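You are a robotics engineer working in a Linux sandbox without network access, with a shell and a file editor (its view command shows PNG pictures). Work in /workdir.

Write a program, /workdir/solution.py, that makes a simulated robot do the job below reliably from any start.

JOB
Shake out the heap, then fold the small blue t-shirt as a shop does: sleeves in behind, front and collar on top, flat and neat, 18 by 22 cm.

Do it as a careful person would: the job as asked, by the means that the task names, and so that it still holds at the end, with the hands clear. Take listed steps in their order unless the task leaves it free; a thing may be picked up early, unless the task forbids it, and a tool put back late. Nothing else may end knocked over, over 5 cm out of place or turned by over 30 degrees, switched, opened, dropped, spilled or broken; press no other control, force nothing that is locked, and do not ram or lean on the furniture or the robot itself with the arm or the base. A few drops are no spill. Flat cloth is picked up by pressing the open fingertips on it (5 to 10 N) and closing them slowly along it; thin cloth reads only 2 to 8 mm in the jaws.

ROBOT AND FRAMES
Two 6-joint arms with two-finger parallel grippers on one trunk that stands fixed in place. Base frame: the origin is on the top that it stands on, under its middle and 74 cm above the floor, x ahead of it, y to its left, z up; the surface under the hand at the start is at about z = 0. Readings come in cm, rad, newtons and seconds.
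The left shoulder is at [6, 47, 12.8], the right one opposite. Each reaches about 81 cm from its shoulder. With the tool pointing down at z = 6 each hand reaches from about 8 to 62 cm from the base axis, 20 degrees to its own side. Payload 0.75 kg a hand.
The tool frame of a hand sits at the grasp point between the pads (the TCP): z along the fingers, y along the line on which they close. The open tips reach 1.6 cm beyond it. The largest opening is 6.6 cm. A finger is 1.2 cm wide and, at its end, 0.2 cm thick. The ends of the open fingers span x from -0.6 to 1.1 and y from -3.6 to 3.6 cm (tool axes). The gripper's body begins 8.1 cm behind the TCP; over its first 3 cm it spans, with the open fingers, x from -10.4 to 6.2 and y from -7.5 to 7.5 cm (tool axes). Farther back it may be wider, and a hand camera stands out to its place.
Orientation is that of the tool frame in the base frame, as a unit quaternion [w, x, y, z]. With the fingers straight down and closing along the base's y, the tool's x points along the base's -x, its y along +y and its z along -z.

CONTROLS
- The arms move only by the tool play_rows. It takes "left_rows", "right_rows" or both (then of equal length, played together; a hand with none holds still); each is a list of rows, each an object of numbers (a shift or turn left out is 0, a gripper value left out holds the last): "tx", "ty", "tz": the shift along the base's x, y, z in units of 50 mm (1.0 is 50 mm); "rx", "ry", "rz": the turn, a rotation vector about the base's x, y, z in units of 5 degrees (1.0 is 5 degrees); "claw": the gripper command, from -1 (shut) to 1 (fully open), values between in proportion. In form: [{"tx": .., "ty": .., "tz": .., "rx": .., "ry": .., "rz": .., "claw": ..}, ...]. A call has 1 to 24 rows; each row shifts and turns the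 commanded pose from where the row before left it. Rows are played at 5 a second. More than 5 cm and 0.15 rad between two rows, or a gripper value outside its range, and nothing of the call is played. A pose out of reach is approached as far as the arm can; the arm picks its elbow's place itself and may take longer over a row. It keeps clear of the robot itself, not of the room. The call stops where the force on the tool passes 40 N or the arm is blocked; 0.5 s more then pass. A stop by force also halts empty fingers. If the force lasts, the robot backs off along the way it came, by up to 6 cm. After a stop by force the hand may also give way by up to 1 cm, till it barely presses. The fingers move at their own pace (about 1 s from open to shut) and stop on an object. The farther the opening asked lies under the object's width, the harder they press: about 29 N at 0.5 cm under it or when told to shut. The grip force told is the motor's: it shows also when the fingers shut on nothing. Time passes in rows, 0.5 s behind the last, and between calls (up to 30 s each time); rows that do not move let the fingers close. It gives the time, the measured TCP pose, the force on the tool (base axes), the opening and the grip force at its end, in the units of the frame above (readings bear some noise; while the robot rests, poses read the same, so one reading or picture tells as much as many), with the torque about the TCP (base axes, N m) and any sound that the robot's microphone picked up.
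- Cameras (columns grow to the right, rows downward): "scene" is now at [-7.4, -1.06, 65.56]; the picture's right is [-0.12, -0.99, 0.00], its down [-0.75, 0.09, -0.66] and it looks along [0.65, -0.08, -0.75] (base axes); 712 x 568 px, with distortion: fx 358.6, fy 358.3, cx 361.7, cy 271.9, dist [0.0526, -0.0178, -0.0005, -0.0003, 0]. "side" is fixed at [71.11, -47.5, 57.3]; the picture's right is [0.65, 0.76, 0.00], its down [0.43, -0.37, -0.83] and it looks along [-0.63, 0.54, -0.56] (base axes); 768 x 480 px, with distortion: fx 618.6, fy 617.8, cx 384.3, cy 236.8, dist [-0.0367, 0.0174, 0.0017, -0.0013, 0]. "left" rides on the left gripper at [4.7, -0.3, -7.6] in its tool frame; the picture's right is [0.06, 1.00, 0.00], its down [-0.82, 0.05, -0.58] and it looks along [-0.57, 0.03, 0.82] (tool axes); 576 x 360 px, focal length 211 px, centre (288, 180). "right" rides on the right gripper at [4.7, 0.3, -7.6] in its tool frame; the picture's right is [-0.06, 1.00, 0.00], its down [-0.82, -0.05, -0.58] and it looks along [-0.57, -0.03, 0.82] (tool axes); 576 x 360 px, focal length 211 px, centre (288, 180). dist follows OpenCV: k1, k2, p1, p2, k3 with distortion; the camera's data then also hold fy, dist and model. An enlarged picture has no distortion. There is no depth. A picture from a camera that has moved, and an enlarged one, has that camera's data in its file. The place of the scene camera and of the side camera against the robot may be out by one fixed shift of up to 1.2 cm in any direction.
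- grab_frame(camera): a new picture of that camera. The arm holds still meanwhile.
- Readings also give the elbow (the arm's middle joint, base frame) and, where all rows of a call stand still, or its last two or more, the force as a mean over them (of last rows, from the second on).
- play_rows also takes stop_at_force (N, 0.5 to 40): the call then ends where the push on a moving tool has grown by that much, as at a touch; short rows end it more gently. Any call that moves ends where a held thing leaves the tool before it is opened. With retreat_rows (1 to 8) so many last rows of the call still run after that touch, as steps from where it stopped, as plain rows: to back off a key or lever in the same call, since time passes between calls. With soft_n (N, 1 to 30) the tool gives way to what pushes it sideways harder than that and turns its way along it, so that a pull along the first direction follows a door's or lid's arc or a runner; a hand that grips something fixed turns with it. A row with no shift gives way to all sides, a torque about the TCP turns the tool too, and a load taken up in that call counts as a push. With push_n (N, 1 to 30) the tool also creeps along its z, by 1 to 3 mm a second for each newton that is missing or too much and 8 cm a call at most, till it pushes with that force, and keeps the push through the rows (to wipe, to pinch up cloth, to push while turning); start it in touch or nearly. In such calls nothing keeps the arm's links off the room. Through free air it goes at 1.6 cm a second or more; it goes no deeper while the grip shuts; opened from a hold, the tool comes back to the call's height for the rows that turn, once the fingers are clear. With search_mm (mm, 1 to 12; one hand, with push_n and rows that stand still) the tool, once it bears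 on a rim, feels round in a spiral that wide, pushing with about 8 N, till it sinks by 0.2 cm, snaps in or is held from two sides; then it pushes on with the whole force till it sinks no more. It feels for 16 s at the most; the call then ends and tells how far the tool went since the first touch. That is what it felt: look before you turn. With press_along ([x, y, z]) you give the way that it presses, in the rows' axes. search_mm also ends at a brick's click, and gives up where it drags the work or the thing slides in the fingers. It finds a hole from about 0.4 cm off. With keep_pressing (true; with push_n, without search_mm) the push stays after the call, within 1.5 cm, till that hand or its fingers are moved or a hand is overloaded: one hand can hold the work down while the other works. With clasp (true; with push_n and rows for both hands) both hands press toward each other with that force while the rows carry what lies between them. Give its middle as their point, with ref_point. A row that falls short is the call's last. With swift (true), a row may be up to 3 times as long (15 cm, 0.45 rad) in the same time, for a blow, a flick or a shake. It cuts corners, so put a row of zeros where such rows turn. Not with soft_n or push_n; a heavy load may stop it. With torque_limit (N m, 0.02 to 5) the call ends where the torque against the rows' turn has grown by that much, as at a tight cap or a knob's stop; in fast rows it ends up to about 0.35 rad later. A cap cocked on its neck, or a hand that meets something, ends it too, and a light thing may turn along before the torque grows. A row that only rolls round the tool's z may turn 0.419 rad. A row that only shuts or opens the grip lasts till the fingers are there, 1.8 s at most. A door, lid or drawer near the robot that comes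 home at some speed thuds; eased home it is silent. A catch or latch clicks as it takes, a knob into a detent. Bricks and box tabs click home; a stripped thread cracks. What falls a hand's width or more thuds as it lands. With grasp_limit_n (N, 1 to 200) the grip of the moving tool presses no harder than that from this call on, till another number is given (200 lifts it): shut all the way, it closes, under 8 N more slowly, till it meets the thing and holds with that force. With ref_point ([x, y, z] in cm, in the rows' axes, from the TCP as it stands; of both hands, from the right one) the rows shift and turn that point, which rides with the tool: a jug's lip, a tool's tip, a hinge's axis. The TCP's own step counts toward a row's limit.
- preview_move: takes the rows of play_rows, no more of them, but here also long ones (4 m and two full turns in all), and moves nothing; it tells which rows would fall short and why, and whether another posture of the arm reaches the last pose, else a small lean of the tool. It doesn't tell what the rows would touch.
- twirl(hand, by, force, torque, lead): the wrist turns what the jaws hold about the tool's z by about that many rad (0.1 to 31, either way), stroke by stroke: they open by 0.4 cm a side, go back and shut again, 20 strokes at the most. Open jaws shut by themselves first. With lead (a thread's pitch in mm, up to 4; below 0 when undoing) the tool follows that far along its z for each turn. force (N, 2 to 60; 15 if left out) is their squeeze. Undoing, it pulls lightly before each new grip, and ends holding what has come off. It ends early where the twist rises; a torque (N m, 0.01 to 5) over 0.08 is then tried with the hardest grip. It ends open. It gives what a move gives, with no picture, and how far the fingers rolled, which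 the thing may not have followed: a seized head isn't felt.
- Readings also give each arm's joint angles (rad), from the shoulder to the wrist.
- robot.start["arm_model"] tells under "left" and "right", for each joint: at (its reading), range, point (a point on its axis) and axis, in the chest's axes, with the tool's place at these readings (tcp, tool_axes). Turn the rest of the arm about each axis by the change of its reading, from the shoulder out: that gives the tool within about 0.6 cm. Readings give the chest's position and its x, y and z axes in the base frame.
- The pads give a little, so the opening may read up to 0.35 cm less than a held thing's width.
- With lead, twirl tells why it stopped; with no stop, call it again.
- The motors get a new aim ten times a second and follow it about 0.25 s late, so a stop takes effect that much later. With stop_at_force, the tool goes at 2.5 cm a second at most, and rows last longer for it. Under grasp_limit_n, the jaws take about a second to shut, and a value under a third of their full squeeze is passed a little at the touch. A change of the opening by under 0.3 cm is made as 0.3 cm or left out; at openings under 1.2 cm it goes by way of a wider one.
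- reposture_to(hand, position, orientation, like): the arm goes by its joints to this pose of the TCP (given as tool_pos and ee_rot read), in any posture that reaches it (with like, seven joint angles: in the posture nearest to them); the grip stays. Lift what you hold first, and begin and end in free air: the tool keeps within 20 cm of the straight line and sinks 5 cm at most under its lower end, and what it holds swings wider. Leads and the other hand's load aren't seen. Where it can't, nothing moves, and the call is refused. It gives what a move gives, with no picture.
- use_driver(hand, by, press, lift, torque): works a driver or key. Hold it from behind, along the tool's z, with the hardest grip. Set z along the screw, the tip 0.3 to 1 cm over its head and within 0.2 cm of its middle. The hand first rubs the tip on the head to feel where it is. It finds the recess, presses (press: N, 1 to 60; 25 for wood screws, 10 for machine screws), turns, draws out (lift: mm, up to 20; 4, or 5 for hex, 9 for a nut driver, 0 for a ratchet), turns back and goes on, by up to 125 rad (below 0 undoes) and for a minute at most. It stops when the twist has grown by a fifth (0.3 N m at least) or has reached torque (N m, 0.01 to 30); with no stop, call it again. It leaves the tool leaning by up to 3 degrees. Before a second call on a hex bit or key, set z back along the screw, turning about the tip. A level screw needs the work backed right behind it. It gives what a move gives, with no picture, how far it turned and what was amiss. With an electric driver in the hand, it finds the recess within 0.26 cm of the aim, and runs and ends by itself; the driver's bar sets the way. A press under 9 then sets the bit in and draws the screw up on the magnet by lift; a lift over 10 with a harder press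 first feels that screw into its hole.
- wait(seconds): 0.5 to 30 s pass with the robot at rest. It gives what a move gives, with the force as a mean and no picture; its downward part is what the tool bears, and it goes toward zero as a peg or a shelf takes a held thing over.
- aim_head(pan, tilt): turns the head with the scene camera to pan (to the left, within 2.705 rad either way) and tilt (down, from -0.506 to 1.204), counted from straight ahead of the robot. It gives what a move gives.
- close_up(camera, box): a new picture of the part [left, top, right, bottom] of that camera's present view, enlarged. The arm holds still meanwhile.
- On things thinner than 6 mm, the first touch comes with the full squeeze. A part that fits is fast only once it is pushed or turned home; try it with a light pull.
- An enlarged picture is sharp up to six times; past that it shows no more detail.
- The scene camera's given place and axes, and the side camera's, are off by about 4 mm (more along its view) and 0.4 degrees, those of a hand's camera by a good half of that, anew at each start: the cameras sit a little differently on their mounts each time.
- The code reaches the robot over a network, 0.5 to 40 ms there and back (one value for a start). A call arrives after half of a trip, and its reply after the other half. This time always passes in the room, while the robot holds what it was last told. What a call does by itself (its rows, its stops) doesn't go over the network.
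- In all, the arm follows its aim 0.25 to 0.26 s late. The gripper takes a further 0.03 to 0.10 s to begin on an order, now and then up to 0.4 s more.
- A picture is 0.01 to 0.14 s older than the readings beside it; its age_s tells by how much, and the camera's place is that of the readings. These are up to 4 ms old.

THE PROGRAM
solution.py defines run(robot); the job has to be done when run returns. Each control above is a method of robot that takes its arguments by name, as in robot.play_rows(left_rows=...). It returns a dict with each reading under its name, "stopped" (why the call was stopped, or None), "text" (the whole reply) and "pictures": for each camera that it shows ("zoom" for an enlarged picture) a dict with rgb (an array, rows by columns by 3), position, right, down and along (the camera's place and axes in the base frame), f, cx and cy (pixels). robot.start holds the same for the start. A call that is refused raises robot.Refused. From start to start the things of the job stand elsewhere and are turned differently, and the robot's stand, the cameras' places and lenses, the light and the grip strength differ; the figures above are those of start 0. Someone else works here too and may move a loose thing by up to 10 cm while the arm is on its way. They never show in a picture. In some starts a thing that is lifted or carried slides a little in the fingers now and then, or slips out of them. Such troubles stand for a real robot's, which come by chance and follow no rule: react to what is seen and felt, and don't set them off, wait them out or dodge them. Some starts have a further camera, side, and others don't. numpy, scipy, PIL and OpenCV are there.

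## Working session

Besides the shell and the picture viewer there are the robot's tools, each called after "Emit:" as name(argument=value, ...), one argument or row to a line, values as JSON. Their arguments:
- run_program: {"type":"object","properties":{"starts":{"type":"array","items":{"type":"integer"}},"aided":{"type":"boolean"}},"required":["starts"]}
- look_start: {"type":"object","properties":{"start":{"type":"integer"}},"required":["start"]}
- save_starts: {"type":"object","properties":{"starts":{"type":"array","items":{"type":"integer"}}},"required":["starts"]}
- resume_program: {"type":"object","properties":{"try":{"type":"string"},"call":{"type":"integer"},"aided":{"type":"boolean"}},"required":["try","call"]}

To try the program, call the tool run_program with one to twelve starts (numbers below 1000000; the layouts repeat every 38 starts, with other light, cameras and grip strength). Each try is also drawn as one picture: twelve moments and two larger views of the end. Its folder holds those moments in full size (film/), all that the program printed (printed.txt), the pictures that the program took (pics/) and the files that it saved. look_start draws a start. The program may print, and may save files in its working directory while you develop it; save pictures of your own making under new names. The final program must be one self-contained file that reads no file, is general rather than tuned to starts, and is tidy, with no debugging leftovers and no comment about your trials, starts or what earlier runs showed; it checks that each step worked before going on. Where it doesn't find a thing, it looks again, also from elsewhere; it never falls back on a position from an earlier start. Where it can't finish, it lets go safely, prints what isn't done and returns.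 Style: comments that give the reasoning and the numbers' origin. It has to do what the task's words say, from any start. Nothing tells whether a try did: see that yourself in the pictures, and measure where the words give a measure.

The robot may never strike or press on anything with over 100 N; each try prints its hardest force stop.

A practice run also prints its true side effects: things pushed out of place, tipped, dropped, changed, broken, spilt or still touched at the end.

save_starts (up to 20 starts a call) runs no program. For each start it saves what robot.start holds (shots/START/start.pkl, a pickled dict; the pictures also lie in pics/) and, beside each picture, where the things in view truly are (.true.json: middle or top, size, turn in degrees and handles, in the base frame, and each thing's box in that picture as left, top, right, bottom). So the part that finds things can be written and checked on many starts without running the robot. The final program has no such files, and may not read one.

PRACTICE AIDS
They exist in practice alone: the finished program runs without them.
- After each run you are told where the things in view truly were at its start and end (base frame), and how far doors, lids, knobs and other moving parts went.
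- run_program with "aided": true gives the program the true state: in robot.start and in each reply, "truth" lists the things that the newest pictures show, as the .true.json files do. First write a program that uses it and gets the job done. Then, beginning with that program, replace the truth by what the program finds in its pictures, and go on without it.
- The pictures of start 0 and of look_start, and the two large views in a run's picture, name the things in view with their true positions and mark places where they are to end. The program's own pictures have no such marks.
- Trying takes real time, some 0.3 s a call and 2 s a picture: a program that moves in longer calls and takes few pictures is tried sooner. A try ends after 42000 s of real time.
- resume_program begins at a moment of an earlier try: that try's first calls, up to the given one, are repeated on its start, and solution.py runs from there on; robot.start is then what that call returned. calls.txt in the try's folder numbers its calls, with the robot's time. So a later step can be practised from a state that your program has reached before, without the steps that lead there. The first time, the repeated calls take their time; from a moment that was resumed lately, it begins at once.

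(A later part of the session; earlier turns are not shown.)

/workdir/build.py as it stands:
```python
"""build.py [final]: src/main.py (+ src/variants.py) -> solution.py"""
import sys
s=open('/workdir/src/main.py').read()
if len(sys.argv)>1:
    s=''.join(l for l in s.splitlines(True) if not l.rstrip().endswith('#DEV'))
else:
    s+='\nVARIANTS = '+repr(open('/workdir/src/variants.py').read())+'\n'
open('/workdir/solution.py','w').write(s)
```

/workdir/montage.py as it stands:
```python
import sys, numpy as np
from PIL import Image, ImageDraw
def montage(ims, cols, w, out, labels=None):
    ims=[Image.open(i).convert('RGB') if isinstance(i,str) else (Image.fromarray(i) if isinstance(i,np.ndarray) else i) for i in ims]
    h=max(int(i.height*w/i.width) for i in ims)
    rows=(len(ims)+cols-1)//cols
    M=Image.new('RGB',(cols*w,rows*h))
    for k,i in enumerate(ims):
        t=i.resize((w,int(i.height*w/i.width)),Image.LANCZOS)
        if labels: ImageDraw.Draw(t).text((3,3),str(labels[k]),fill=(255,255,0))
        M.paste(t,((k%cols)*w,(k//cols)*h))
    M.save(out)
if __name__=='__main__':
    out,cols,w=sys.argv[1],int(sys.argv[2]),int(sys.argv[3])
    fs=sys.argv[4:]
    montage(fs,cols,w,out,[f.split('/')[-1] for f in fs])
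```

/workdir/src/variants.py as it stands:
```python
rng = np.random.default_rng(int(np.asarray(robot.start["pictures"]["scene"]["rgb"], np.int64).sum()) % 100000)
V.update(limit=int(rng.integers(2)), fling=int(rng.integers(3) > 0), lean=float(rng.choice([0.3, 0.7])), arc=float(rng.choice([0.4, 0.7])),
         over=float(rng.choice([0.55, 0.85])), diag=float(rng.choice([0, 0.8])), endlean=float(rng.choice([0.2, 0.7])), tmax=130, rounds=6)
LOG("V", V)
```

```bash
cd /workdir && sed -n 1,520p src/main.py
```

```text
"""Shake out a heaped T-shirt and fold it as a shop does."""
from collections import namedtuple

import cv2
import numpy as np
from scipy import ndimage
from scipy.spatial.transform import Rotation

V = {}  #DEV
def LOG(*a):  #DEV
    with open("log.txt", "a") as f:  #DEV
        print(*[np.round(x, 2).tolist() if isinstance(x, (np.ndarray, float, np.floating)) else x for x in a], file=f)  #DEV

BODY, LENGTH = 31.5, 42.0
WIDE, LONG = 18.0, 22.0

HANDS = ("left", "right")
SIDE = {"left": 1, "right": -1}
HAND = {1: "left", -1: "right"}
UP = np.array([0.0, 0.0, 1.0])


class Mishap(Exception):
    """A step did not work; the hands let go and the shirt is looked at afresh."""


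# ---------------------------------------------------------------- geometry

def norm(v):
    return np.linalg.norm(v, axis=-1)


def unit(v):
    return v / np.maximum(norm(v), 1e-9)[..., None]


def wrap(angle):
    return (angle + np.pi) % (2 * np.pi) - np.pi


def bearing(v):
    return np.arctan2(v[..., 1], v[..., 0])


def flat(angle):
    return np.stack([np.cos(angle), np.sin(angle), np.zeros_like(angle)], -1)


def level(point, z):
    return np.array([point[0], point[1], z], float)


def spin(vectors):
    vectors = np.asarray(vectors, float)
    return Rotation.from_rotvec(vectors.reshape(-1, 3)).as_matrix().reshape(vectors.shape + (3,))


def turns_between(matrices):
    return Rotation.from_matrix(matrices[1:] @ matrices[:-1].transpose(0, 2, 1)).as_rotvec()


def mesh(*axes):
    return np.meshgrid(*axes, indexing="ij")


class Frame:
    """Axes on the table: u runs from the hem toward the collar, w to its left."""

    def __init__(self, origin, angle):
        self.origin, self.angle = level(origin, 0), float(angle)
        self.u, self.w = flat(self.angle), flat(self.angle + np.pi / 2)

    def at(self, u, w, z=0.0):
        u, w, z = (np.asarray(a, float)[..., None] for a in (u, w, z))
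        return self.origin + u * self.u + w * self.w + z * UP

    def of(self, points):
        return (points - self.origin) @ self.u, (points - self.origin) @ self.w


# ---------------------------------------------------------------- the arms

SHOULDER = {h: np.array([6.0, 47.0 * SIDE[h], 12.8]) for h in HANDS}
UPPER, FORE, WRIST, FINGER = 30.6, 30.0, 20.0, 1.6
DOWN = np.diag([-1.0, 1.0, -1.0])
GRIPPER = np.array([[0, 0, -1.6, 1.2], [0, 0, -4.6, 2.6], [0, -2.5, -7.6, 2.5], [0, 2.5, -7.6, 2.5],
                    [0, -5.2, -11.4, 2.8], [0, 5.2, -11.4, 2.8], [0, 0, -11.6, 4], [-7.6, 0, -12.6, 3.6],
                    [4.2, 0, -10.6, 2.4], [0, 0, -16.6, 3.8], [0, 0, -21.6, 3.8]])
FIXTURES = np.array([[0, 0, 2, 5.5], [-0.5, 0, 8, 4], [-2.5, 0, 14, 3], [-4.5, 0, 20, 2.5], [-6, 0, 26, 2.5],
                     [6, 47, 5, 9.5], [6, -47, 5, 9.5]])


def heading(hand, tip):
    return bearing(tip - SHOULDER[hand])


def posture(hand, tip, turn):
    """(how far a pose lies beyond the joints' ranges, the elbow's place)."""
    wrist = tip - (WRIST + FINGER) * turn[..., 2] - SHOULDER[hand]
    far, out = norm(wrist), flat(bearing(wrist))
    span = np.clip(far, 8, UPPER + FORE - 0.01)
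    upper = np.arccos(wrist[..., 2] / far) - np.arccos((UPPER**2 + span**2 - FORE**2) / (2 * UPPER * span))
    elbow = UPPER * (np.sin(upper)[..., None] * out + np.cos(upper)[..., None] * UP)
    fore, across = unit(wrist - elbow), np.cross(UP, out)
    along = lambda a, b: (a * b).sum(-1)
    pitch = np.arccos(np.clip(along(fore, turn[..., 2]), -1, 1))
    twist = np.arctan2(along(across, turn[..., 2]), along(np.cross(across, fore), turn[..., 2]))
    roll = np.arctan2(along(fore, turn[..., 1]), -along(fore, turn[..., 0]))
    beyond = [(far - 59.4) / WRIST, (14 - far) / WRIST, upper - 1.35, pitch - 2.1, 0.25 - pitch,
              abs(twist) - 2.0, abs(roll) - 2.9]
    return np.maximum(beyond, 0).sum(0), SHOULDER[hand] + elbow


def spheres(hand, tip, turn):
    """Balls (x, y, z, radius) that cover the gripper and the forearm."""
    centres = np.asarray(tip)[..., None, :] + GRIPPER[:, :3] @ np.swapaxes(turn, -1, -2)
    wrist, elbow = centres[..., -1:, :], posture(hand, tip, turn)[1][..., None, :]
    centres = np.concatenate([centres, wrist + np.linspace(1 / 6, 1, 6)[:, None] * (elbow - wrist)], -2)
    radii = np.broadcast_to(np.r_[GRIPPER[:, 3], [3.8] * 6][:, None], centres.shape[:-1] + (1,))
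    return np.concatenate([centres, radii], -1)


def gap(a, b):
    a, b = a[..., :, None, :], b[..., None, :, :]
    return (norm(a[..., :3] - b[..., :3]) - a[..., 3] - b[..., 3]).min((-1, -2))


def join(angles):
    """The tool's turn from (tilt about x, tilt about y, yaw)."""
    angles = np.asarray(angles, float)
    return spin(angles * [1, 1, 0]) @ spin(angles * UP) @ DOWN


def split(hand, tip, turn):
    """The inverse of join, with the yaw on the side that the wrist can pass through."""
    tilt = unit(np.cross(turn[:, 2], UP)) * np.arccos(np.clip(-turn[2, 2], -1, 1))
    yaw, ahead = bearing(-(spin(-tilt) @ turn)[:, 0]), heading(hand, tip)
    return np.array([tilt[0], tilt[1], ahead + wrap(yaw - ahead)])


def within_reach(hand, tips, angles):
    """The turns for a path, each leaned in the arm's plane as little as its reach needs."""
    ahead, leans = heading(hand, tips), np.arange(-0.9, 1.5, 0.03)
    angles = np.c_[angles[:, :2], ahead + np.clip(angles[:, 2] - ahead, -2.75, 2.75)]
    turns = spin(flat(ahead - np.pi / 2)[:, None] * leans[:, None]) @ join(angles)[:, None]
    best = np.argmin(50 * posture(hand, tips[:, None], turns)[0] + abs(leans), 1)
    return turns[np.arange(len(tips)), best]


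def best_turns(options):
    """(cost, turns) of the cheapest poses that are in reach and clear; options: hand -> (tip, turns, costs)."""
    kept = []
    for hand, (tip, turns, costs) in options.items():
        balls = spheres(hand, tip, turns)
        fine = (posture(hand, tip, turns)[0] == 0) & (gap(balls, FIXTURES) > 1.2)
        fine &= (balls[:, 2:, 2] - balls[:, 2:, 3]).min(1) > 1
        order = np.flatnonzero(fine)[np.argsort(costs[fine])][:250]
        if not len(order):
            return np.inf, None
        kept.append((costs[order], turns[order], balls[order]))
    if len(kept) == 1:
        return kept[0][0][0], dict.fromkeys(options, kept[0][1][0])
    best, (costs, turns, balls) = (np.inf, None), kept[1]
    for cost, turn, own in zip(*kept[0]):
        if cost + costs[0] >= best[0]:
            break
        free = np.flatnonzero(gap(balls, own) > 1.8)
        if len(free) and cost + costs[free[0]] < best[0]:
            best = cost + costs[free[0]], dict(zip(options, (turn, turns[free[0]])))
    return best


Grip = namedtuple("Grip", "point closing inward")


def plan_pinch(grips):
    """Turns for pinching: both fingertips level, so the tool leans only about the closing line."""
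    options = {}
    for hand, grip in grips.items():
        yaw, lean = (a.ravel() for a in mesh(np.radians(np.arange(0, 360, 15)), np.radians(np.arange(-48, 49, 4))))
        off = wrap(2 * yaw) / 2
        yaw = yaw + grip.closing + np.pi / 2
        turns = join(yaw[:, None] * UP) @ spin(lean[:, None] * [0, 1, 0])
        costs = 0.6 * off**2 + 1.5 * lean**2 + 0.04 * wrap(yaw - heading(hand, grip.point))**2
        high = posture(hand, level(grip.point, 4), turns)[0] == 0
        options[hand] = level(grip.point, 0), turns[high], costs[high]
    return best_turns(options)


def plan_carry(tips, wishes):
    """Turns near the wished ones for holding cloth at these places."""
    steps = np.stack([a.ravel() for a in mesh(*[np.arange(-0.9, 0.91, 0.15)] * 2, np.arange(-1.2, 1.21, 0.3))], -1)
    changes, costs = join(steps) @ DOWN, steps**2 @ [1, 1, 0.5]
    return best_turns({h: (tips[h], changes @ wishes[h], costs) for h in tips})[1] or wishes


Leg = namedtuple("Leg", "step tips turns opening", defaults=(None, None))
FAST = 4.6


class Rig:
    """The robot, steered by the place of the fingertips."""

    def __init__(self, robot):
        self.robot, self.now = robot, dict(robot.start)
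        self.n = 0  #DEV

    def turn(self, hand):
        return Rotation.from_quat(np.roll(self.now[hand + "_ee_rot"], -1)).as_matrix()

    def tip(self, hand):
        return np.array(self.now[hand + "_tool_pos"]) + FINGER * self.turn(hand)[:, 2]

    def holds(self, hand):
        return 0.08 < self.now[hand + "_gripper_width"] < 2.4

    def play(self, rows, **options):
        for first in range(0, len(next(iter(rows.values()))), 24):
            self.now.update(self.robot.play_rows(**{h + "_rows": r[first:first + 24] for h, r in rows.items()}, **options))
            self.n += 1; r = self.now  #DEV
            LOG(f"  [{self.n}] t={r['t']} rows={len(next(iter(rows.values())))} stop={r['stopped']}", *[f"{h[0].upper()} {np.round(self.tip(h), 1).tolist()} F{r[h + '_contact_force']} w{r[h + '_gripper_width']} g{r[h + '_gripper_force']}" for h in rows])  #DEV
            for line in r["text"].split("\n"):  #DEV
                if not line.startswith(("t:", "left_", "right_", "chest", "head pan", "left joints", "right joints")): LOG("     |", line)  #DEV
            if self.now["stopped"]:
                return False
        return True

    def move(self, *legs, swift=False):
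        """Follow the legs from the measured pose; False if the call was stopped."""
        hands, scale = list(legs[0].tips), 3 if swift else 1
        rows = {h: [] for h in hands}
        pose = {h: (self.tip(h), self.turn(h)) for h in hands}
        aim = {h: split(h, *pose[h]) for h in hands}
        t = np.linspace(0, 1, 61)
        for leg in legs:
            paths, effort = {}, 0
            for h in hands:
                marks = np.vstack([pose[h][0], leg.tips[h]])
                tips = np.stack([np.interp(t, np.linspace(0, 1, len(marks)), m) for m in marks.T], -1)
                start, aim[h] = aim[h], split(h, tips[-1], leg.turns[h]) if leg.turns else aim[h]
                turns = within_reach(h, tips, start + t[:, None] * (aim[h] - start))
                turns[0] = pose[h][1]
                paths[h], pose[h] = (tips - FINGER * turns[..., 2], turns), (tips[-1], turns[-1])
                effort = np.maximum(effort, np.maximum(norm(np.diff(tips, axis=0)) / leg.step,
                                                       norm(turns_between(turns)) / (0.135 * scale)))
            effort = np.r_[0, np.cumsum(effort + 1e-6)]
            stops = np.interp(np.linspace(0, effort[-1], int(effort[-1] + 0.9) + 1 or 2), effort, np.arange(len(t)))
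            stops = np.unique(np.r_[np.round(stops), len(t) - 1].astype(int))
            moves = {h: np.c_[np.diff(p[stops], axis=0), turns_between(r[stops])] for h, (p, r) in paths.items()}
            parts = np.max([np.maximum(norm(m[:, :3]) / 4.99, norm(m[:, 3:]) / 0.149) for m in moves.values()], 0)
            parts = np.maximum(np.ceil(parts / scale), 1).astype(int)
            for h, m in moves.items():
                for step in np.repeat(m / parts[:, None], parts, 0):
                    row = dict(zip(("tx", "ty", "tz", "rx", "ry", "rz"), (np.r_[step[:3], np.degrees(step[3:])] / 5).tolist()))
                    rows[h].append(row if leg.opening is None else {**row, "claw": leg.opening / 3.3 - 1})
        LOG("  to", *[pose[h][0] for h in hands])  #DEV
        return self.play(rows, swift=swift)

    def open(self, hands, opening):
        self.play({h: [{"claw": opening / 3.3 - 1}] for h in hands})

    def press_and_shut(self, hands):
        extra = {"grasp_limit_n": 25} if V.get("limit") else {}  #DEV
        self.play({h: [{"tz": 0}] * 4 + [{"claw": -1}] for h in hands}, push_n=6, press_along=[0, 0, -1], **extra)

    def head(self, pan, tilt):
        self.now.update(self.robot.aim_head(pan=pan, tilt=tilt))
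        self.n += 1  #DEV

    def picture(self, camera="scene"):
        """A picture with the robot's own parts blacked out."""
        reply = self.robot.grab_frame(camera=camera)
        self.n += 1; LOG(f"  [{self.n}] pic", camera, reply.get("truth", "") if camera == "scene" else "")  #DEV
        shot = dict(reply["pictures"][camera])
        shot["rgb"] = rgb = np.array(shot["rgb"], np.uint8, order="C")
        if camera == "scene":
            for ball in np.vstack([spheres(h, self.tip(h), self.turn(h))[1:] for h in HANDS]):
                depth = (ball[:3] - shot["position"]) @ shot["along"]
                centre = tuple(int(c) for c in project(shot, ball[:3]))
                cv2.circle(rgb, centre, int(shot["f"] * (ball[3] + 0.5) / max(depth, 5)), (0, 0, 0), -1)
        else:
            half = self.now[camera + "_gripper_width"] / 2 * self.turn(camera)[:, 1]
            for side in (1, -1):
                outline = np.array([[-6, -7], [120, 22], [400, 45], [400, 300], [45, 300]]) * [side, 1]
                cv2.fillPoly(rgb, [(project(shot, self.tip(camera) + side * half) + outline).astype(np.int32)], (0, 0, 0))
        return shot


# ---------------------------------------------------------------- seeing

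CELL = 0.2
GRID = np.stack(mesh(np.arange(-12, 75, CELL), np.arange(-50, 50, CELL), [0.0]), -1)[:, :, 0]
NAP = 0.5 * UP


def project(shot, points):
    rays = points - np.asarray(shot["position"], float)
    depth = np.maximum(rays @ shot["along"], 1e-2)
    x, y = np.clip(rays @ shot["right"] / depth, -2, 2), np.clip(rays @ shot["down"] / depth, -2, 2)
    if shot.get("dist") is not None:
        k1, k2, p1, p2, k3 = shot["dist"]
        r2 = np.minimum(x * x + y * y, 2.5)
        stretch = 1 + k1 * r2 + k2 * r2**2 + k3 * r2**3
        x, y = (x * stretch + 2 * p1 * x * y + p2 * (r2 + 2 * x * x),
                y * stretch + p1 * (r2 + 2 * y * y) + 2 * p2 * x * y)
    return np.stack([shot["f"] * x + shot["cx"], shot.get("fy", shot["f"]) * y + shot["cy"]], -1)


def sample(shot, points):
    pixels = project(shot, points).astype(np.float32)
    return cv2.remap(cv2.GaussianBlur(shot["rgb"], (0, 0), 0.6), pixels[..., 0], pixels[..., 1], cv2.INTER_LINEAR)


def largest(mask):
    labels, count = ndimage.label(mask)
    return labels == 1 + np.argmax(np.bincount(labels.ravel())[1:]) if count else mask


View = namedtuple("View", "cloth fish bare")


def see(shot, points=GRID + NAP):
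    """What the picture shows at these points: the shirt, its red print, and what is surely not shirt."""
    r, g, b = np.moveaxis(sample(shot, points).astype(float), -1, 0)
    blue = (b - r > 0.3 * b + 4) & (g > r) & (b > g)
    red = (r > 1.9 * g + 10) & (r > 1.5 * b) & (b > 0.7 * g)
    cloth = ndimage.binary_opening(blue | red)
    labels, _ = ndimage.label(ndimage.binary_closing(cloth, iterations=2))
    votes = np.bincount(labels[blue & (labels > 0)], minlength=2)
    shirt = ndimage.binary_fill_holes(labels == max(1, np.argmax(votes)))
    enclosed = ndimage.binary_fill_holes(ndimage.binary_closing(blue & shirt, iterations=2))
    return View(shirt, red & enclosed, ~cloth & ~shirt & (r > 45) & (r >= 0.95 * b))


def area(mask):
    return mask.sum() * CELL**2


def covers(mask, points):
    cells = np.round((points - GRID[0, 0])[..., :2] / CELL).astype(int)
    return mask[tuple(np.moveaxis(np.clip(cells, 0, np.array(mask.shape) - 1), -1, 0))]


class Table:
    """The straight edges of the table ahead of the robot."""

    def __init__(self, shot):
        rays = Frame((0, 0), 0).origin + flat(np.radians(np.arange(-62, 63)))[:, None] * np.arange(12, 85, CELL)[:, None]
        colour = sample(shot, rays).astype(float)
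        unknown = ndimage.binary_dilation((colour.max(-1) == 0) | covers(see(shot).cloth, rays), np.ones((3, 21)))
        slope = ndimage.gaussian_filter1d(np.log(colour + 10), 1.2, axis=1, order=1)
        step = (np.maximum(-slope[..., 0], 1.5 * (slope[..., 2] - slope[..., 0])) > 0.04) & ~unknown
        hits = rays[np.arange(len(rays)), np.minimum(step.argmax(1) + 1, rays.shape[1] - 1)][step.any(1)]
        self.edges, normals = [(flat(0.0), 85.0)], flat(np.radians(np.arange(-100, 100, 0.5)))
        left = hits
        while len(left) >= 10:
            offsets = normals @ left.T
            near = abs(offsets[:, :, None] - offsets[:, None, :]) < 0.4
            which, through = np.unravel_index(np.argmax(near.sum(-1) * (offsets > 25)), offsets.shape)
            on_line = near[which, through]
            if on_line.sum() < 10:
                break
            distance = offsets[which][on_line].mean()
            if (hits @ normals[which] > distance + 1.5).sum() < on_line.sum():
                self.edges.append((normals[which], distance))
            left = left[abs(offsets[which] - distance) > 1]

    def margin(self, points):
        return np.min([distance - points @ normal for normal, distance in self.edges], 0)


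Corner = namedtuple("Corner", "point inward sharp")


def corners(mask):
    """The outline's convex corners. sharp is 0 on a straight edge and 0.25 at a right angle."""
    soft = cv2.GaussianBlur(mask.astype(np.float32), (0, 0), 1.4 / CELL)
    slope = np.stack([*np.gradient(soft), np.zeros_like(soft)], -1)
    lines = cv2.findContours(mask.astype(np.uint8), cv2.RETR_EXTERNAL, cv2.CHAIN_APPROX_NONE)[0]
    if not lines:
        return []
    columns, rows = max(lines, key=len)[:, 0].T
    sharp = ndimage.gaussian_filter1d(0.53 - soft[rows, columns].astype(float), 1, mode="wrap")
    peaks = (sharp == ndimage.maximum_filter1d(sharp, int(6 / CELL), mode="wrap")) & (sharp > 0.05)
    return [Corner(GRID[r, c], unit(slope[r, c]), s) for r, c, s in zip(rows[peaks], columns[peaks], sharp[peaks])]


def outermost(mask, near, direction, radius):
    points = GRID[mask]
    points = points[norm(points - level(near, 0)) < radius]
    if not len(points):
        raise Mishap("the cloth is not where it was expected")
    return points[np.argmax(points @ direction)]


def hems(mask):
    """Frames of the outline's stretches that look like the hem, each with its two corners (left first)."""
    found = []
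    tips = [c.point for c in corners(mask) if c.sharp > 0.13]
    for left in tips:
        for right in tips:
            half = norm(left - right) / 2
            if not BODY - 4.5 < 2 * half < BODY + 3:
                continue
            frame = Frame((left + right) / 2, bearing(left - right) - np.pi / 2)
            share = lambda us, ws: covers(mask, frame.at(*mesh(np.arange(*us, 0.5), np.arange(*ws, 0.5)))).mean()
            inside = share((1.5, 9), (2 - half, half - 2))
            outside = max(share((-4, -1.5), (-half, half)), share((0, 8), (half + 2, half + 4)),
                          share((0, 8), (-half - 4, -half - 2)))
            if inside > 0.95 and outside < 0.15:
                found.append((inside - outside - abs(2 * half - BODY) / 20, frame, (left, right)))
    return [f[1:] for f in sorted(found, key=lambda f: -f[0])]


def edge_line(shot, frame, side, first, last):
    """(w at u = 0, slope) of the cloth's edge on one side, from the stretch of it that is in plain view."""
    us, ws = np.arange(-4, LENGTH + 4, CELL), side * np.arange(-26, 26, CELL)
    points = frame.at(*mesh(us, ws), NAP[2])
    r, g, b = np.moveaxis(sample(shot, points).astype(float), -1, 0)
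    cloth = ndimage.binary_opening((b - r > 0.3 * b + 4) & (g > r) & (b > g), iterations=2)
    bare = (r > 45) & (r >= 0.95 * b)
    index = len(ws) - 1 - cloth[:, ::-1].argmax(1)
    beyond = np.minimum(index[:, None] + np.arange(3, 6), len(ws) - 1)
    good = cloth.any(1) & np.take_along_axis(bare, beyond, 1).all(1) & (us > first) & (us < last)
    if good.sum() < 3 / CELL:
        return None
    us, ws = us[good], ws[index[good]] + side * CELL / 2
    weights = np.ones(len(us))
    for _ in range(5):
        middle = np.average(us, weights=weights), np.average(ws, weights=weights)
        slope = (weights * (us - middle[0]) * (ws - middle[1])).sum() / ((weights * (us - middle[0])**2).sum() + 100)
        line = np.array([middle[1] - slope * middle[0], slope])
        weights = 1 / (1 + ((ws - line[0] - slope * us) / 0.5)**2)
    return line


# ---------------------------------------------------------------- the job

TOP = 47.0


class Job:
    def __init__(self, robot):
        self.rig = Rig(robot)
        self.shot = self.view = self.table = self.place = None
        self.released = []

    # -- looking

    def park(self):
        tips = {h: np.array([27.0, 35.0 * SIDE[h], 19.0]) for h in HANDS}
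        rise = {h: level(self.rig.tip(h), max(self.rig.tip(h)[2], 9)) for h in HANDS}
        turns = {h: join(heading(h, tips[h]) * UP) for h in HANDS}
        for _ in range(2):
            if self.rig.move(Leg(FAST, rise), Leg(FAST, tips, turns)):
                break

    def look(self):
        for pan, tilt in ((None, None), (0.5, 1.0), (-0.5, 1.0), (0, 1.2)):
            if pan is not None:
                self.rig.head(pan, tilt)
            self.shot = self.rig.picture()
            self.view = see(self.shot)
            if pan is not None:
                self.rig.head(0, 0.85)
            if area(self.view.cloth) > 100:
                LOG("look area", area(self.view.cloth), "fish", area(self.view.fish))  #DEV
                return self.view.cloth
        raise Mishap("the shirt is not in sight")

    def survey(self):
        """Find the table's edges and the best place on it for the spread shirt."""
        self.park()
        self.rig.head(0, 0.85)
        self.table = Table(self.rig.picture())
        angle, ahead, aside = (a.ravel() for a in mesh(np.radians(np.arange(-36, 37, 3)), np.arange(8.5, 16), np.arange(-12, 13)))
        spot = lambda u, w: flat(angle) * (ahead + u)[:, None] + flat(angle + np.pi / 2) * (aside + w)[:, None]
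        cost = 0.4 * np.maximum(13 - ahead, 0)**2 + 5 * angle**2
        for side in (1, -1):
            for u, w, hand in ((1.5, 15, -1), (31, 22, 1), (31, -4, 1), (38, 7.5, 1)):
                cost += np.maximum(norm((spot(u, side * w) - SHOULDER[HAND[side * hand]])[:, :2]) - 59, 0)**2 / 20
            for u, w in ((32, 23), (40, 9), (LENGTH, 5)):
                cost += np.maximum(2.5 - self.table.margin(spot(u, side * w)), 0)**2
        best = np.argmin(cost)
        self.place = Frame(spot(0, 0)[best], angle[best])
        LOG("table", [(round(np.degrees(bearing(n)), 1), round(d, 1)) for n, d in self.table.edges], "place", self.place.origin, np.degrees(self.place.angle), cost[best])  #DEV

    # -- pinching and letting go

    def realign(self, hand, grip):
        """The grip, shifted so that the hand's own camera sees the same outline round it as the head did."""
        view = see(self.rig.picture(hand), grip.point * [1, 1, 0] + NAP + np.stack(mesh(*[np.arange(-40, 41) * CELL] * 2, [0]), -1)[:, :, 0])
        near = np.stack(mesh(*[np.arange(-25, 26) * CELL] * 2, [0]), -1)[:, :, 0]
        pattern = (2.0 * covers(self.view.cloth, grip.point + near) - 1) * np.exp(-(norm(near) / 3.5)**2)
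        seen = view.cloth.astype(np.float32) - view.bare
        score = cv2.matchTemplate(seen, pattern.astype(np.float32), cv2.TM_CCORR)
        score /= cv2.matchTemplate(abs(seen), abs(pattern).astype(np.float32), cv2.TM_CCORR) + 50
        shifts = near[10:-10, 10:-10]
        best = np.unravel_index(np.argmax(score - 0.012 * norm(shifts)**2), score.shape)
        LOG("realign", hand, grip.point, shifts[best], float(score[best]))  #DEV
        return grip._replace(point=grip.point + shifts[best])

    def nearest_tip(self, hand, grip):
        """The most pointed free end that the hand's own camera sees near the grip."""
        view = see(self.rig.picture(hand))
        tips = [c for c in corners(largest(ndimage.binary_opening(~view.bare, iterations=2) & (norm(GRID - grip.point) < 16)))
                if norm(c.point - grip.point) < 8 and covers(view.cloth, c.point + c.inward) and self.table.margin(c.point) > 0]
        if not tips:
            return grip
        best = max(tips, key=lambda c: 30 * c.sharp - norm(c.point + 2.3 * c.inward - grip.point))
        LOG("tip", hand, grip.point, "->", best.point, best.sharp)  #DEV
        return tip_grip(best)

    def pinch(self, grips, opening, rough=False):
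        """Pinch the cloth with each hand of grips; gives the hands that hold."""
        rig, hover = self.rig, 8.0 if rough else 3.5
        at = lambda hands, z: {h: level(grips[h].point, z) for h in hands}
        cost, turns = plan_pinch(grips)
        LOG("pinch", {h: np.round(g.point[:2], 1).tolist() for h, g in grips.items()}, "cost", cost)  #DEV
        if turns is None:
```

```bash
cd /workdir && sed -n 520,870p src/main.py
```

```text
        if turns is None:
            raise Mishap("the cloth is out of reach")
        LOG("  turns", {h: np.degrees(split(h, grips[h].point, turns[h])).round().tolist() for h in grips})  #DEV
        rig.move(Leg(FAST, at(grips, hover + 4), turns, opening), Leg(2.5, at(grips, hover)))
        if any(norm(rig.tip(h) - level(grips[h].point, hover)) > 4 for h in grips):
            raise Mishap("a hand did not get to the cloth")
        r, g, b = np.moveaxis(sample(rig.picture(), GRID + NAP).astype(float), -1, 0)
        blue = ndimage.binary_opening((b - r > 0.3 * b + 4) & (g > r) & (b > g), iterations=2) & (self.table.margin(GRID) > 0)
        if area(blue & ~ndimage.binary_dilation(self.view.cloth, iterations=5)) > 8:
            raise Mishap("the shirt was moved")
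        better = {h: (self.nearest_tip if rough else self.realign)(h, grips[h]) for h in grips}
        if not rough:
            grips = better
        elif plan_pinch(better)[1]:
            grips, turns = better, plan_pinch(better)[1]
            rig.move(Leg(FAST, at(grips, hover), turns), Leg(2.5, at(grips, hover - 3)))
        empty = list(grips)
        for _ in range(3):
            rig.move(Leg(2.5, at(empty, 2.4), turns), Leg(1.0, at(empty, 0.7)))
            for h in empty: rig.picture(h)  #DEV
            rig.press_and_shut(empty)
            rig.move(Leg(1.2, {h: rig.tip(h) + 1.5 * UP for h in empty}, None, 0.0))
            empty = [h for h in empty if not rig.holds(h)]
            if not empty:
                break
            LOG("EMPTY", empty)  #DEV
            grips = {h: g._replace(point=g.point + 0.9 * g.inward) for h, g in grips.items()}
            rig.open(empty, opening + 0.5)
        return [h for h in grips if rig.holds(h)]

    def let_go(self, hands=HANDS, away=None):
        """Open, draw the fingers back out of the cloth along their own line, and park."""
        rig = self.rig
        self.released = [level(rig.tip(h), 0) for h in hands]
        rig.open(hands, 3.0)
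        back = {h: rig.tip(h) - 4 * rig.turn(h)[:, 2] + (0 if away is None else away) for h in hands}
        rig.move(Leg(2.0, back), Leg(FAST, {h: back[h] + 3 * UP for h in hands}))
        self.park()

    # -- shaking out

    def hanging(self, hands):
        """(sag of the upper edge, length, area of the print) of the cloth that hangs from the hands."""
        tips = [self.rig.tip(h) for h in hands]
        middle = np.mean(tips, 0)
        across = unit(tips[0] - tips[1]) if len(tips) == 2 else self.place.w
        drops, ws = np.arange(-2, middle[2] + 2, CELL), np.arange(-30, 30, CELL)
        view = see(self.rig.picture(), middle + ws[:, None] * across - drops[:, None, None] * UP)
        centre = view.cloth[:, abs(ws) < 2].any(1)
        if not centre.any():
            return 0.0, LENGTH, 0.0
        return drops[centre.argmax()], drops[view.cloth.any(1)].max(), area(view.fish)

    def spread(self, frame, hands, span, u, z):
        return {h: frame.at(u, SIDE[h] * span / 2 * (len(hands) - 1), z) for h in hands}

    def hold_turns(self, frame, tips, yaws, lean):
        return plan_carry(tips, {h: spin(-lean * frame.w) @ join((yaws[h] + frame.angle) * UP) for h in tips})

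    def room(self, frame, half):
        us = np.arange(15, 46.0)
        inside = np.minimum(self.table.margin(frame.at(us, half)), self.table.margin(frame.at(us, -half))) > 3
        return us[inside].max(initial=15)

    def shake_out(self, grips, hem):
        """Lift the shirt by these grips, shake it, pull it taut and lay it down."""
        rig, place = self.rig, self.place
        hands = self.pinch(grips, 4.4 if hem else 5.6, rough=not hem)
        if not hands:
            raise Mishap("the fingers found no cloth")
        idle = [h for h in grips if h not in hands]
        if idle:
            rig.move(Leg(FAST, {h: level(rig.tip(h), 12) for h in idle}), Leg(FAST, {h: np.array([27.0, 38.0 * SIDE[h], 19.0]) for h in idle}))
        tips = [rig.tip(h) for h in sorted(hands)]
        span = norm(tips[0] - tips[-1])
        angle = wrap(bearing(tips[0] - tips[-1]) - np.pi / 2) if span else place.angle
        yaws = {h: split(h, rig.tip(h), rig.turn(h))[2] - angle for h in hands}
        hang, top = min(20.0, self.room(place, 0) - 6), TOP if span else TOP + 6
        path = [self.spread(Frame(np.mean(tips, 0) * (1 - t) + place.at(hang, 0) * t, angle * (1 - t) + place.angle * t),
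                            hands, span, 0, top * t**0.7) for t in np.linspace(0, 1, 9)[1:]]
        rig.move(Leg(FAST, {h: [p[h] for p in path] for h in hands}, self.hold_turns(place, path[-1], yaws, 0.7), 0.0))
        if not all(rig.holds(h) for h in hands):
            return self.put_down(hands, span, yaws)
        strokes = [Leg(14, self.spread(place, hands, span, hang + u, top + z)) for u, z in ((4, -7), (-2, 2)) * 2]
        rig.move(*strokes, Leg(14, self.spread(place, hands, span, hang, top)), swift=True)
        for _ in range(4):
            if not all(rig.holds(h) for h in hands):
                return self.put_down(hands, span, yaws)
            sag, length, fish = self.hanging(hands)
            span = norm(rig.tip(hands[0]) - rig.tip(hands[-1]))
            taut = min(np.hypot(span, 1.8 * max(sag - 0.5, 0)), 46)
            LOG("hang span", span, "sag", sag, "length", length, "fish", fish, "taut", taut)  #DEV
            if len(hands) == 1 or taut < span + 0.7:
                break
            span = taut
            tips = self.spread(place, hands, span, hang, top)
            rig.move(Leg(2.5, tips, self.hold_turns(place, tips, yaws, 0.7)))
        if hem and len(hands) == 2 and length > 33 and span > BODY - 7:
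            if fish < 8:
                return self.turn_round(span, yaws)
            return self.lay(place, hands, span + V.get("taut", 0), yaws, LENGTH, 44, fling=V.get("fling", 1))
        length = float(np.clip(length, 25, top - 2))
        self.lay(place, hands, span, yaws, length, min(length + 4, self.room(place, 14 * (len(hands) - 1))))

    def put_down(self, hands, span, yaws):
        """One hand lost its hold: the other lays down what it still has."""
        held = [h for h in hands if self.rig.holds(h)]
        LOG("SLIP", held)  #DEV
        if not held:
            raise Mishap("the shirt slipped out of the fingers")
        rig = self.rig
        idle = [h for h in hands if h not in held]
        if idle:
            rig.move(Leg(FAST, {h: np.array([27.0, 38.0 * SIDE[h], 30.0]) for h in idle}))
        self.lay(self.place, held, span, yaws, TOP + 2, self.room(self.place, 0))

    def lay(self, frame, hands, span, yaws, length, run, fling=False):
        """Lay the hanging cloth out along the frame, its held edge last, at the frame's origin."""
        rig = self.rig
        at = lambda u, z: self.spread(frame, hands, span, u, z)
        high = min(length + 5, TOP + 6)
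        far, end = at(run, high), at(0, 1.3)
        far_turns, end_turns = self.hold_turns(frame, far, yaws, 0.7), self.hold_turns(frame, end, yaws, V.get("lean", 0.6))
        knee = at(0.25 * run, max(high - 0.78 * run, 0.22 * run))
        if fling:
            first = at(run - 13, high - 11)
            rig.move(Leg(13, far, far_turns), Leg(9, first), Leg(6, knee, end_turns), Leg(4, end), swift=True)
        else:
            rig.move(Leg(FAST, far, far_turns))
            rig.move(Leg(7, at(run - 10, high - 8)), Leg(5, knee, end_turns), Leg(4, end), swift=True)
        if max(rig.tip(h)[2] for h in hands) > 5:
            held = [h for h in hands if rig.holds(h)] or hands
            rig.move(Leg(FAST, {h: end[h] for h in held}, end_turns))
        rig.picture()  #DEV
        self.let_go(hands, -frame.u)

    def turn_round(self, span, yaws):
        """The back faces the robot: lay the hem down a quarter turned, and take it up with the hands swapped."""
        LOG("TURN")  #DEV
        rig = self.rig
        x = min(29.0, self.table.margin(np.zeros(3)) - span / 2 - 4)
        span = min(span, 2 * (x - 11))
        side = max((1, -1), key=lambda s: self.table.margin(np.array([x + span / 2, 20.0 * s, 0])))
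        frame = Frame((x, -5.0 * side), side * np.pi / 2)
        middle = (rig.tip("left") + rig.tip("right")) / 2
        path = [self.spread(Frame(middle * (1 - t) + frame.at(22, 0) * t, self.place.angle * (1 - t) + frame.angle * t),
                            HANDS, span, 0, TOP - 12 * t * t) for t in np.linspace(0, 1, 7)[1:]]
        rig.move(Leg(FAST, {h: [p[h] for p in path] for h in HANDS}, self.hold_turns(frame, path[-1], yaws, 0.3)))
        end = self.spread(frame, HANDS, span, 0, 1.3)
        rig.move(Leg(FAST, {h: [self.spread(frame, HANDS, span, 9, 8)[h], end[h]] for h in HANDS}, self.hold_turns(frame, end, yaws, 0.3)))
        self.let_go(HANDS, -frame.u)
        mask = self.look()
        ends = [outermost(mask, end[h], SIDE[h] * frame.w - frame.u, 6) for h in HANDS]
        grips = hem_grips(frame, ends)
        self.shake_out({"left": grips["right"], "right": grips["left"]}, hem=True)

    def choose_hem(self, mask):
        for frame, ends in hems(mask):
            just_held = all(any(norm(e - p) < 6 for p in self.released) for e in ends)
            if just_held and frame.of(GRID[mask])[0].max() < 35 or min(self.table.margin(np.array(ends))) < 1:
                continue
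            grips = hem_grips(frame, ends)
            swapped = {"left": grips["right"], "right": grips["left"]}
            ways = [(grips, frame.angle), (swapped, frame.angle + np.pi)]
            for grips, angle in ways[::-1] if area(self.view.fish) > 8 else ways:
                if abs(wrap(angle - self.place.angle)) < 1.9 and plan_pinch(grips)[1]:
                    return grips
        return None

    def choose_tips(self, mask):
        tips = [c for c in corners(mask) if self.table.margin(c.point + 2 * c.inward) > 1]
        worth = [40 * min(c.sharp, 0.27) + 0.5 * min([25] + [norm(c.point - p) for p in self.released]) for c in tips]
        pairs = sorted(((worth[i] + worth[j] + min(norm(a.point - b.point), 34), i, j) for i, a in enumerate(tips)
                        for j, b in enumerate(tips) if norm(a.point - b.point) > 13 and bearing(a.point - b.point) > 0), reverse=True)
        best = (-np.inf, None)
        for value, i, j in pairs[:12]:
            if value > best[0]:
                for a, b in ((i, j), (j, i))[:1 + (abs(unit(tips[i].point - tips[j].point)[1]) < 0.3)]:
                    grips = {"left": tip_grip(tips[a]), "right": tip_grip(tips[b])}
                    best = max(best, (value - 3 * plan_pinch(grips)[0], grips), key=lambda b: b[0])
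        if best[1] is None:
            singles = [(w - 3 * plan_pinch({h: tip_grip(c)})[0], {h: tip_grip(c)}) for w, c in zip(worth, tips) for h in HANDS]
            best = max([best] + singles, key=lambda b: b[0])
        if best[1] is None:
            raise Mishap("no end of the shirt is in reach")
        return best[1]

    # -- folding

    def squared(self, frame, sides):
        """The frame laid along the cloth's edges on these sides, from its hem, midway between its edges."""
        points = GRID[self.view.cloth]
        for _ in range(2):
            us, ws = frame.of(points)
            hem = np.percentile(us, 1)
            frame = Frame(frame.at(hem, np.median(ws[us < hem + 20])), frame.angle)
            lines = {s: edge_line(self.shot, frame, s, 3, last) for s, last in sides.items()}
            if any(line is None for line in lines.values()):
                raise Mishap("the shirt's edges are hidden")
            frame = Frame(frame.origin, frame.angle + np.mean([line[1] for line in lines.values()]))
        us, ws = frame.of(points)
        low = (us > 4) & (us < 20)
        left, right = (edge_line(self.shot, frame, s, 3, 21) for s in (1, -1))
        if left is None or right is None:
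            raise Mishap("the shirt's edges are hidden")
        left, right = left @ [1, 12], right @ [1, 12]
        hem = np.median([us[abs(ws - w) < 0.5].min(initial=9) for w in np.linspace(right + 2, left - 2, 9)])
        return Frame(frame.at(hem, (left + right) / 2), frame.angle), left - right, us.max() - hem

    def ready(self, mask):
        """The shirt's frame if it lies spread out, face down, where the hands can fold it."""
        for frame, _ in hems(mask):
            if abs(wrap(frame.angle - self.place.angle)) > 0.35 or area(self.view.fish) > 3:
                continue
            frame, width, length = self.squared(frame, {1: 21, -1: 21})
            us, ws = mesh(np.arange(1.5, 39, 0.5), np.arange(-14.5, 14.6, 0.5))
            body = covers(mask, frame.at(us, ws))[us < 41.5 - 0.5 * abs(ws)].mean()
            LOG("ready?", frame.origin, np.degrees(frame.angle), "width", width, "length", length, "body", body)  #DEV
            if width > BODY - 2 and LENGTH - 2.5 < length < LENGTH + 3 and body > 0.97 and norm(frame.origin - self.place.origin) < 7:
                return frame
        return None

    def fold_side(self, frame, side, first):
        """Fold one side with its sleeve onto the back."""
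        rig, mask = self.rig, self.view.cloth
        frame, width, length = self.squared(frame, {1: 21, -1: 21} if first else {-side: 36})
        goal = (width + WIDE) / 2 if first else WIDE
        out = side * frame.w
        corner = outermost(mask, frame.at(0, side * width / 2), out - frame.u, 6)
        on_table = mask & (self.table.margin(GRID) > 1.2)
        cuff = outermost(on_table, frame.at(31, side * (width / 2 + 4)), out + 0.15 * frame.u, 9)
        near, far = HAND[-side], HAND[side]
        grips = {near: Grip(corner + 1.5 * frame.u - 0.9 * out, frame.angle + np.pi / 2, unit(0.5 * frame.u - out)),
                 far: Grip(cuff - 1.4 * out - 0.4 * frame.u, frame.angle + np.pi / 2, -out)}
        if len(self.pinch(grips, 4.2)) < 2:
            raise Mishap("the side was not caught")
        turns = {h: join(split(h, rig.tip(h), rig.turn(h)) * UP) for h in HANDS}
        t = np.linspace(0, np.pi, 11)[1:]
        arcs, heights = {}, {near: 1.8, far: 2.6}
        for h in HANDS:
            u, w = frame.of(rig.tip(h))
            radius = side * frame.of(grips[h].point)[1] + width / 2 - goal - 2.3
            arcs[h] = frame.at(u, w - side * radius * (1 - np.cos(t)), heights[h] + V.get("arc", 0.6) * radius * np.sin(t))
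        turns = plan_carry({h: arcs[h][-1] for h in HANDS}, turns)
        rig.move(Leg(3.0, arcs, turns))
        for _ in range(3):
            if not all(rig.holds(h) for h in HANDS):
                raise Mishap("the side slipped out of the fingers")
            shot = rig.picture()
            fold, other = edge_line(shot, frame, side, 0, 34), edge_line(shot, frame, -side, 0, 21 if first else 34)
            if fold is None:
                break
            if other is None:
                other = np.array([-side * width / 2, 0])
            spare = {h: side * (fold - other * [1, 1]) @ [1, frame.of(rig.tip(h))[0]] - goal for h in HANDS}
            LOG("fold", fold, "other", other, "goal", goal, "spare", spare[near], spare[far])  #DEV
            if max(spare.values()) < 0.3:
                break
            rig.move(Leg(1.5, {h: level(rig.tip(h) - out * np.clip(1.7 * spare[h], 0, 5), heights[h]) for h in HANDS}))
        self.let_go()
        self.look()
        frame, width, length = self.squared(frame, {side: 36} if first else {1: 36, -1: 36})
        LOG("side done: width", width, "goal", goal, "length", length, "lines", edge_line(self.shot, frame, 1, 1, 36), edge_line(self.shot, frame, -1, 1, 36))  #DEV
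        return frame

    def fold_across(self, frame):
        """Carry the shoulders over onto the hem, which turns the front and the collar up."""
        rig, mask = self.rig, self.view.cloth
        frame, width, length = self.squared(frame, {1: 36, -1: 36})
        grips = {}
        for h in HANDS:
            out = SIDE[h] * frame.w
            corner = outermost(mask, frame.at(length - 3, SIDE[h] * width / 2), frame.u + 1.4 * out, 7)
            grips[h] = Grip(corner - 1.7 * frame.u - 1.3 * out, frame.angle + V.get("diag", 0) * SIDE[h], unit(-frame.u - 0.5 * out))
        if len(self.pinch(grips, 4.8)) < 2:
            raise Mishap("the shoulders were not caught")
        t = np.linspace(0, np.pi, 13)[1:]
        arcs = {}
        for h in HANDS:
            u, w = frame.of(rig.tip(h))
            radius = (u - 3.0) / 2
            arcs[h] = frame.at(u - radius * (1 - np.cos(t)), w + 0.3 * SIDE[h], 1.5 + 1.2 * t / np.pi + V.get("over", 0.7) * radius * np.sin(t))
        wishes = {h: spin(-V.get("endlean", 0.5) * frame.w) @ rig.turn(h) for h in HANDS}
        rig.move(Leg(3.5, arcs, plan_carry({h: arcs[h][-1] for h in HANDS}, wishes)))
        rig.picture()  #DEV
        if not all(rig.holds(h) for h in HANDS):
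            raise Mishap("a shoulder slipped out of the fingers")
        self.let_go()
        return frame

    def neat(self, frame):
        self.look()
        view = see(self.shot, GRID + 1.5 * UP)
        us, ws = frame.of(GRID[view.cloth])
        width, length = np.ptp(np.percentile(ws, [1, 99])) / 0.98, np.ptp(np.percentile(us, [1, 99])) / 0.98
        LOG("RESULT", width, length, "fill", area(view.cloth) / width / length, "fish", area(view.fish))  #DEV
        return True

    def do(self):
        self.survey()
        for _ in range(V.get("rounds", 12)):
            if self.rig.now["t"] > V.get("tmax", 600):
                break
            try:
                mask = self.look()
                zoom(self)  #DEV
                frame = self.ready(mask)
                if frame is None:
                    grips = self.choose_hem(mask)
                    LOG("== hem" if grips else "== tips")  #DEV
                    self.shake_out(grips or self.choose_tips(mask), hem=grips is not None)
                    continue
                LOG("== fold")  #DEV
                frame = self.fold_side(frame, 1, True)
                zoom(self)  #DEV
                frame = self.fold_side(frame, -1, False)
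                zoom(self)  #DEV
                if self.neat(self.fold_across(frame)):
                    zoom(self)  #DEV
                    return True
            except Mishap as mishap:
                LOG("MISHAP", mishap)  #DEV
                self.let_go()
        return False


def tip_grip(corner):
    return Grip(corner.point + 2.3 * corner.inward, bearing(corner.inward) + np.pi / 2, corner.inward)


def hem_grips(frame, ends):
    return {h: Grip(end + 0.9 * frame.u - 1.2 * SIDE[h] * frame.w, frame.angle, unit(frame.u - 0.6 * SIDE[h] * frame.w))
            for h, end in zip(HANDS, ends)}


def zoom(job):  #DEV
    uv = project(job.shot, GRID[job.view.cloth]); lo, hi = uv.min(0) - 15, uv.max(0) + 15  #DEV
    job.rig.robot.close_up(camera="scene", box=[float(max(lo[0], 0)), float(max(lo[1], 0)), float(min(hi[0], 711)), float(min(hi[1], 567))]); job.rig.n += 1  #DEV
def run(robot):
    exec(VARIANTS, globals(), {"robot": robot})  #DEV
    job = Job(robot)
    try:  #DEV
        job.do()
    except Exception:  #DEV
        import traceback; LOG(traceback.format_exc())  #DEV
```

```bash
cd /workdir && cat tools.py && python3 build.py && ls runs
```

```text
import json,glob,re,ast,numpy as np,cv2
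from PIL import Image
from montage import montage
from geo import project
def load(png):
    c=json.load(open(png[:-4]+'.json')); c['rgb']=np.array(Image.open(png).convert('RGB')); return c
def tv(cam,x0=5,x1=48,y0=-30,y1=30,res=0.0625,z=0.5,grid=5,marks=None):
    xs=np.arange(x1,x0,-res);ys=np.arange(y1,y0,-res)
    X,Y=np.meshgrid(xs,ys,indexing='ij')
    uv=project(cam,np.stack([X,Y,X*0+z],-1)).astype(np.float32)
    T=cv2.remap(np.ascontiguousarray(cam['rgb']),uv[...,0],uv[...,1],cv2.INTER_CUBIC)
    px=lambda p:(int(round((y1-p[1])/res)),int(round((x1-p[0])/res)))
    if grid:
        for x in np.arange(np.ceil(x0/grid)*grid,x1,grid):
            cv2.putText(T,str(int(x)),px((x,y1)),0,0.4,(0,0,0),1)
            for y in np.arange(np.ceil(y0/grid)*grid,y1,grid): cv2.drawMarker(T,px((x,y)),(0,255,0),0,5)
        for y in np.arange(np.ceil(y0/grid)*grid,y1,grid): cv2.putText(T,str(int(y)),px((x0+.3,y)),0,0.4,(0,0,0),1)
    for k,p in enumerate(marks or []):
        cv2.circle(T,px(p),4,(255,255,0),1); cv2.putText(T,'HHSSN'[k%5],(px(p)[0]+5,px(p)[1]),0,0.5,(255,255,0),1)
    return T
def truths(run):
    out=[]
    for l in open(run+'/printed.txt'):
        if ' pic scene' in l: out.append(ast.literal_eval(l[l.index('[{'):])[0])
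    return out
def pics(run,kind): return sorted(glob.glob(f'{run}/pics/*_{kind}.png'))
002_start1
004_start7
005_start7
006_start17
006_start4
006_start7
006_start8
007_start0
007_start1
007_start10
007_start11
007_start16
007_start20
007_start24
007_start25
007_start26
007_start32
007_start33
007_start36
008_start40
008_start41
008_start42
008_start45
008_start47
008_start60
008_start62
008_start64
008_start66
008_start69
008_start72
008_start75
```

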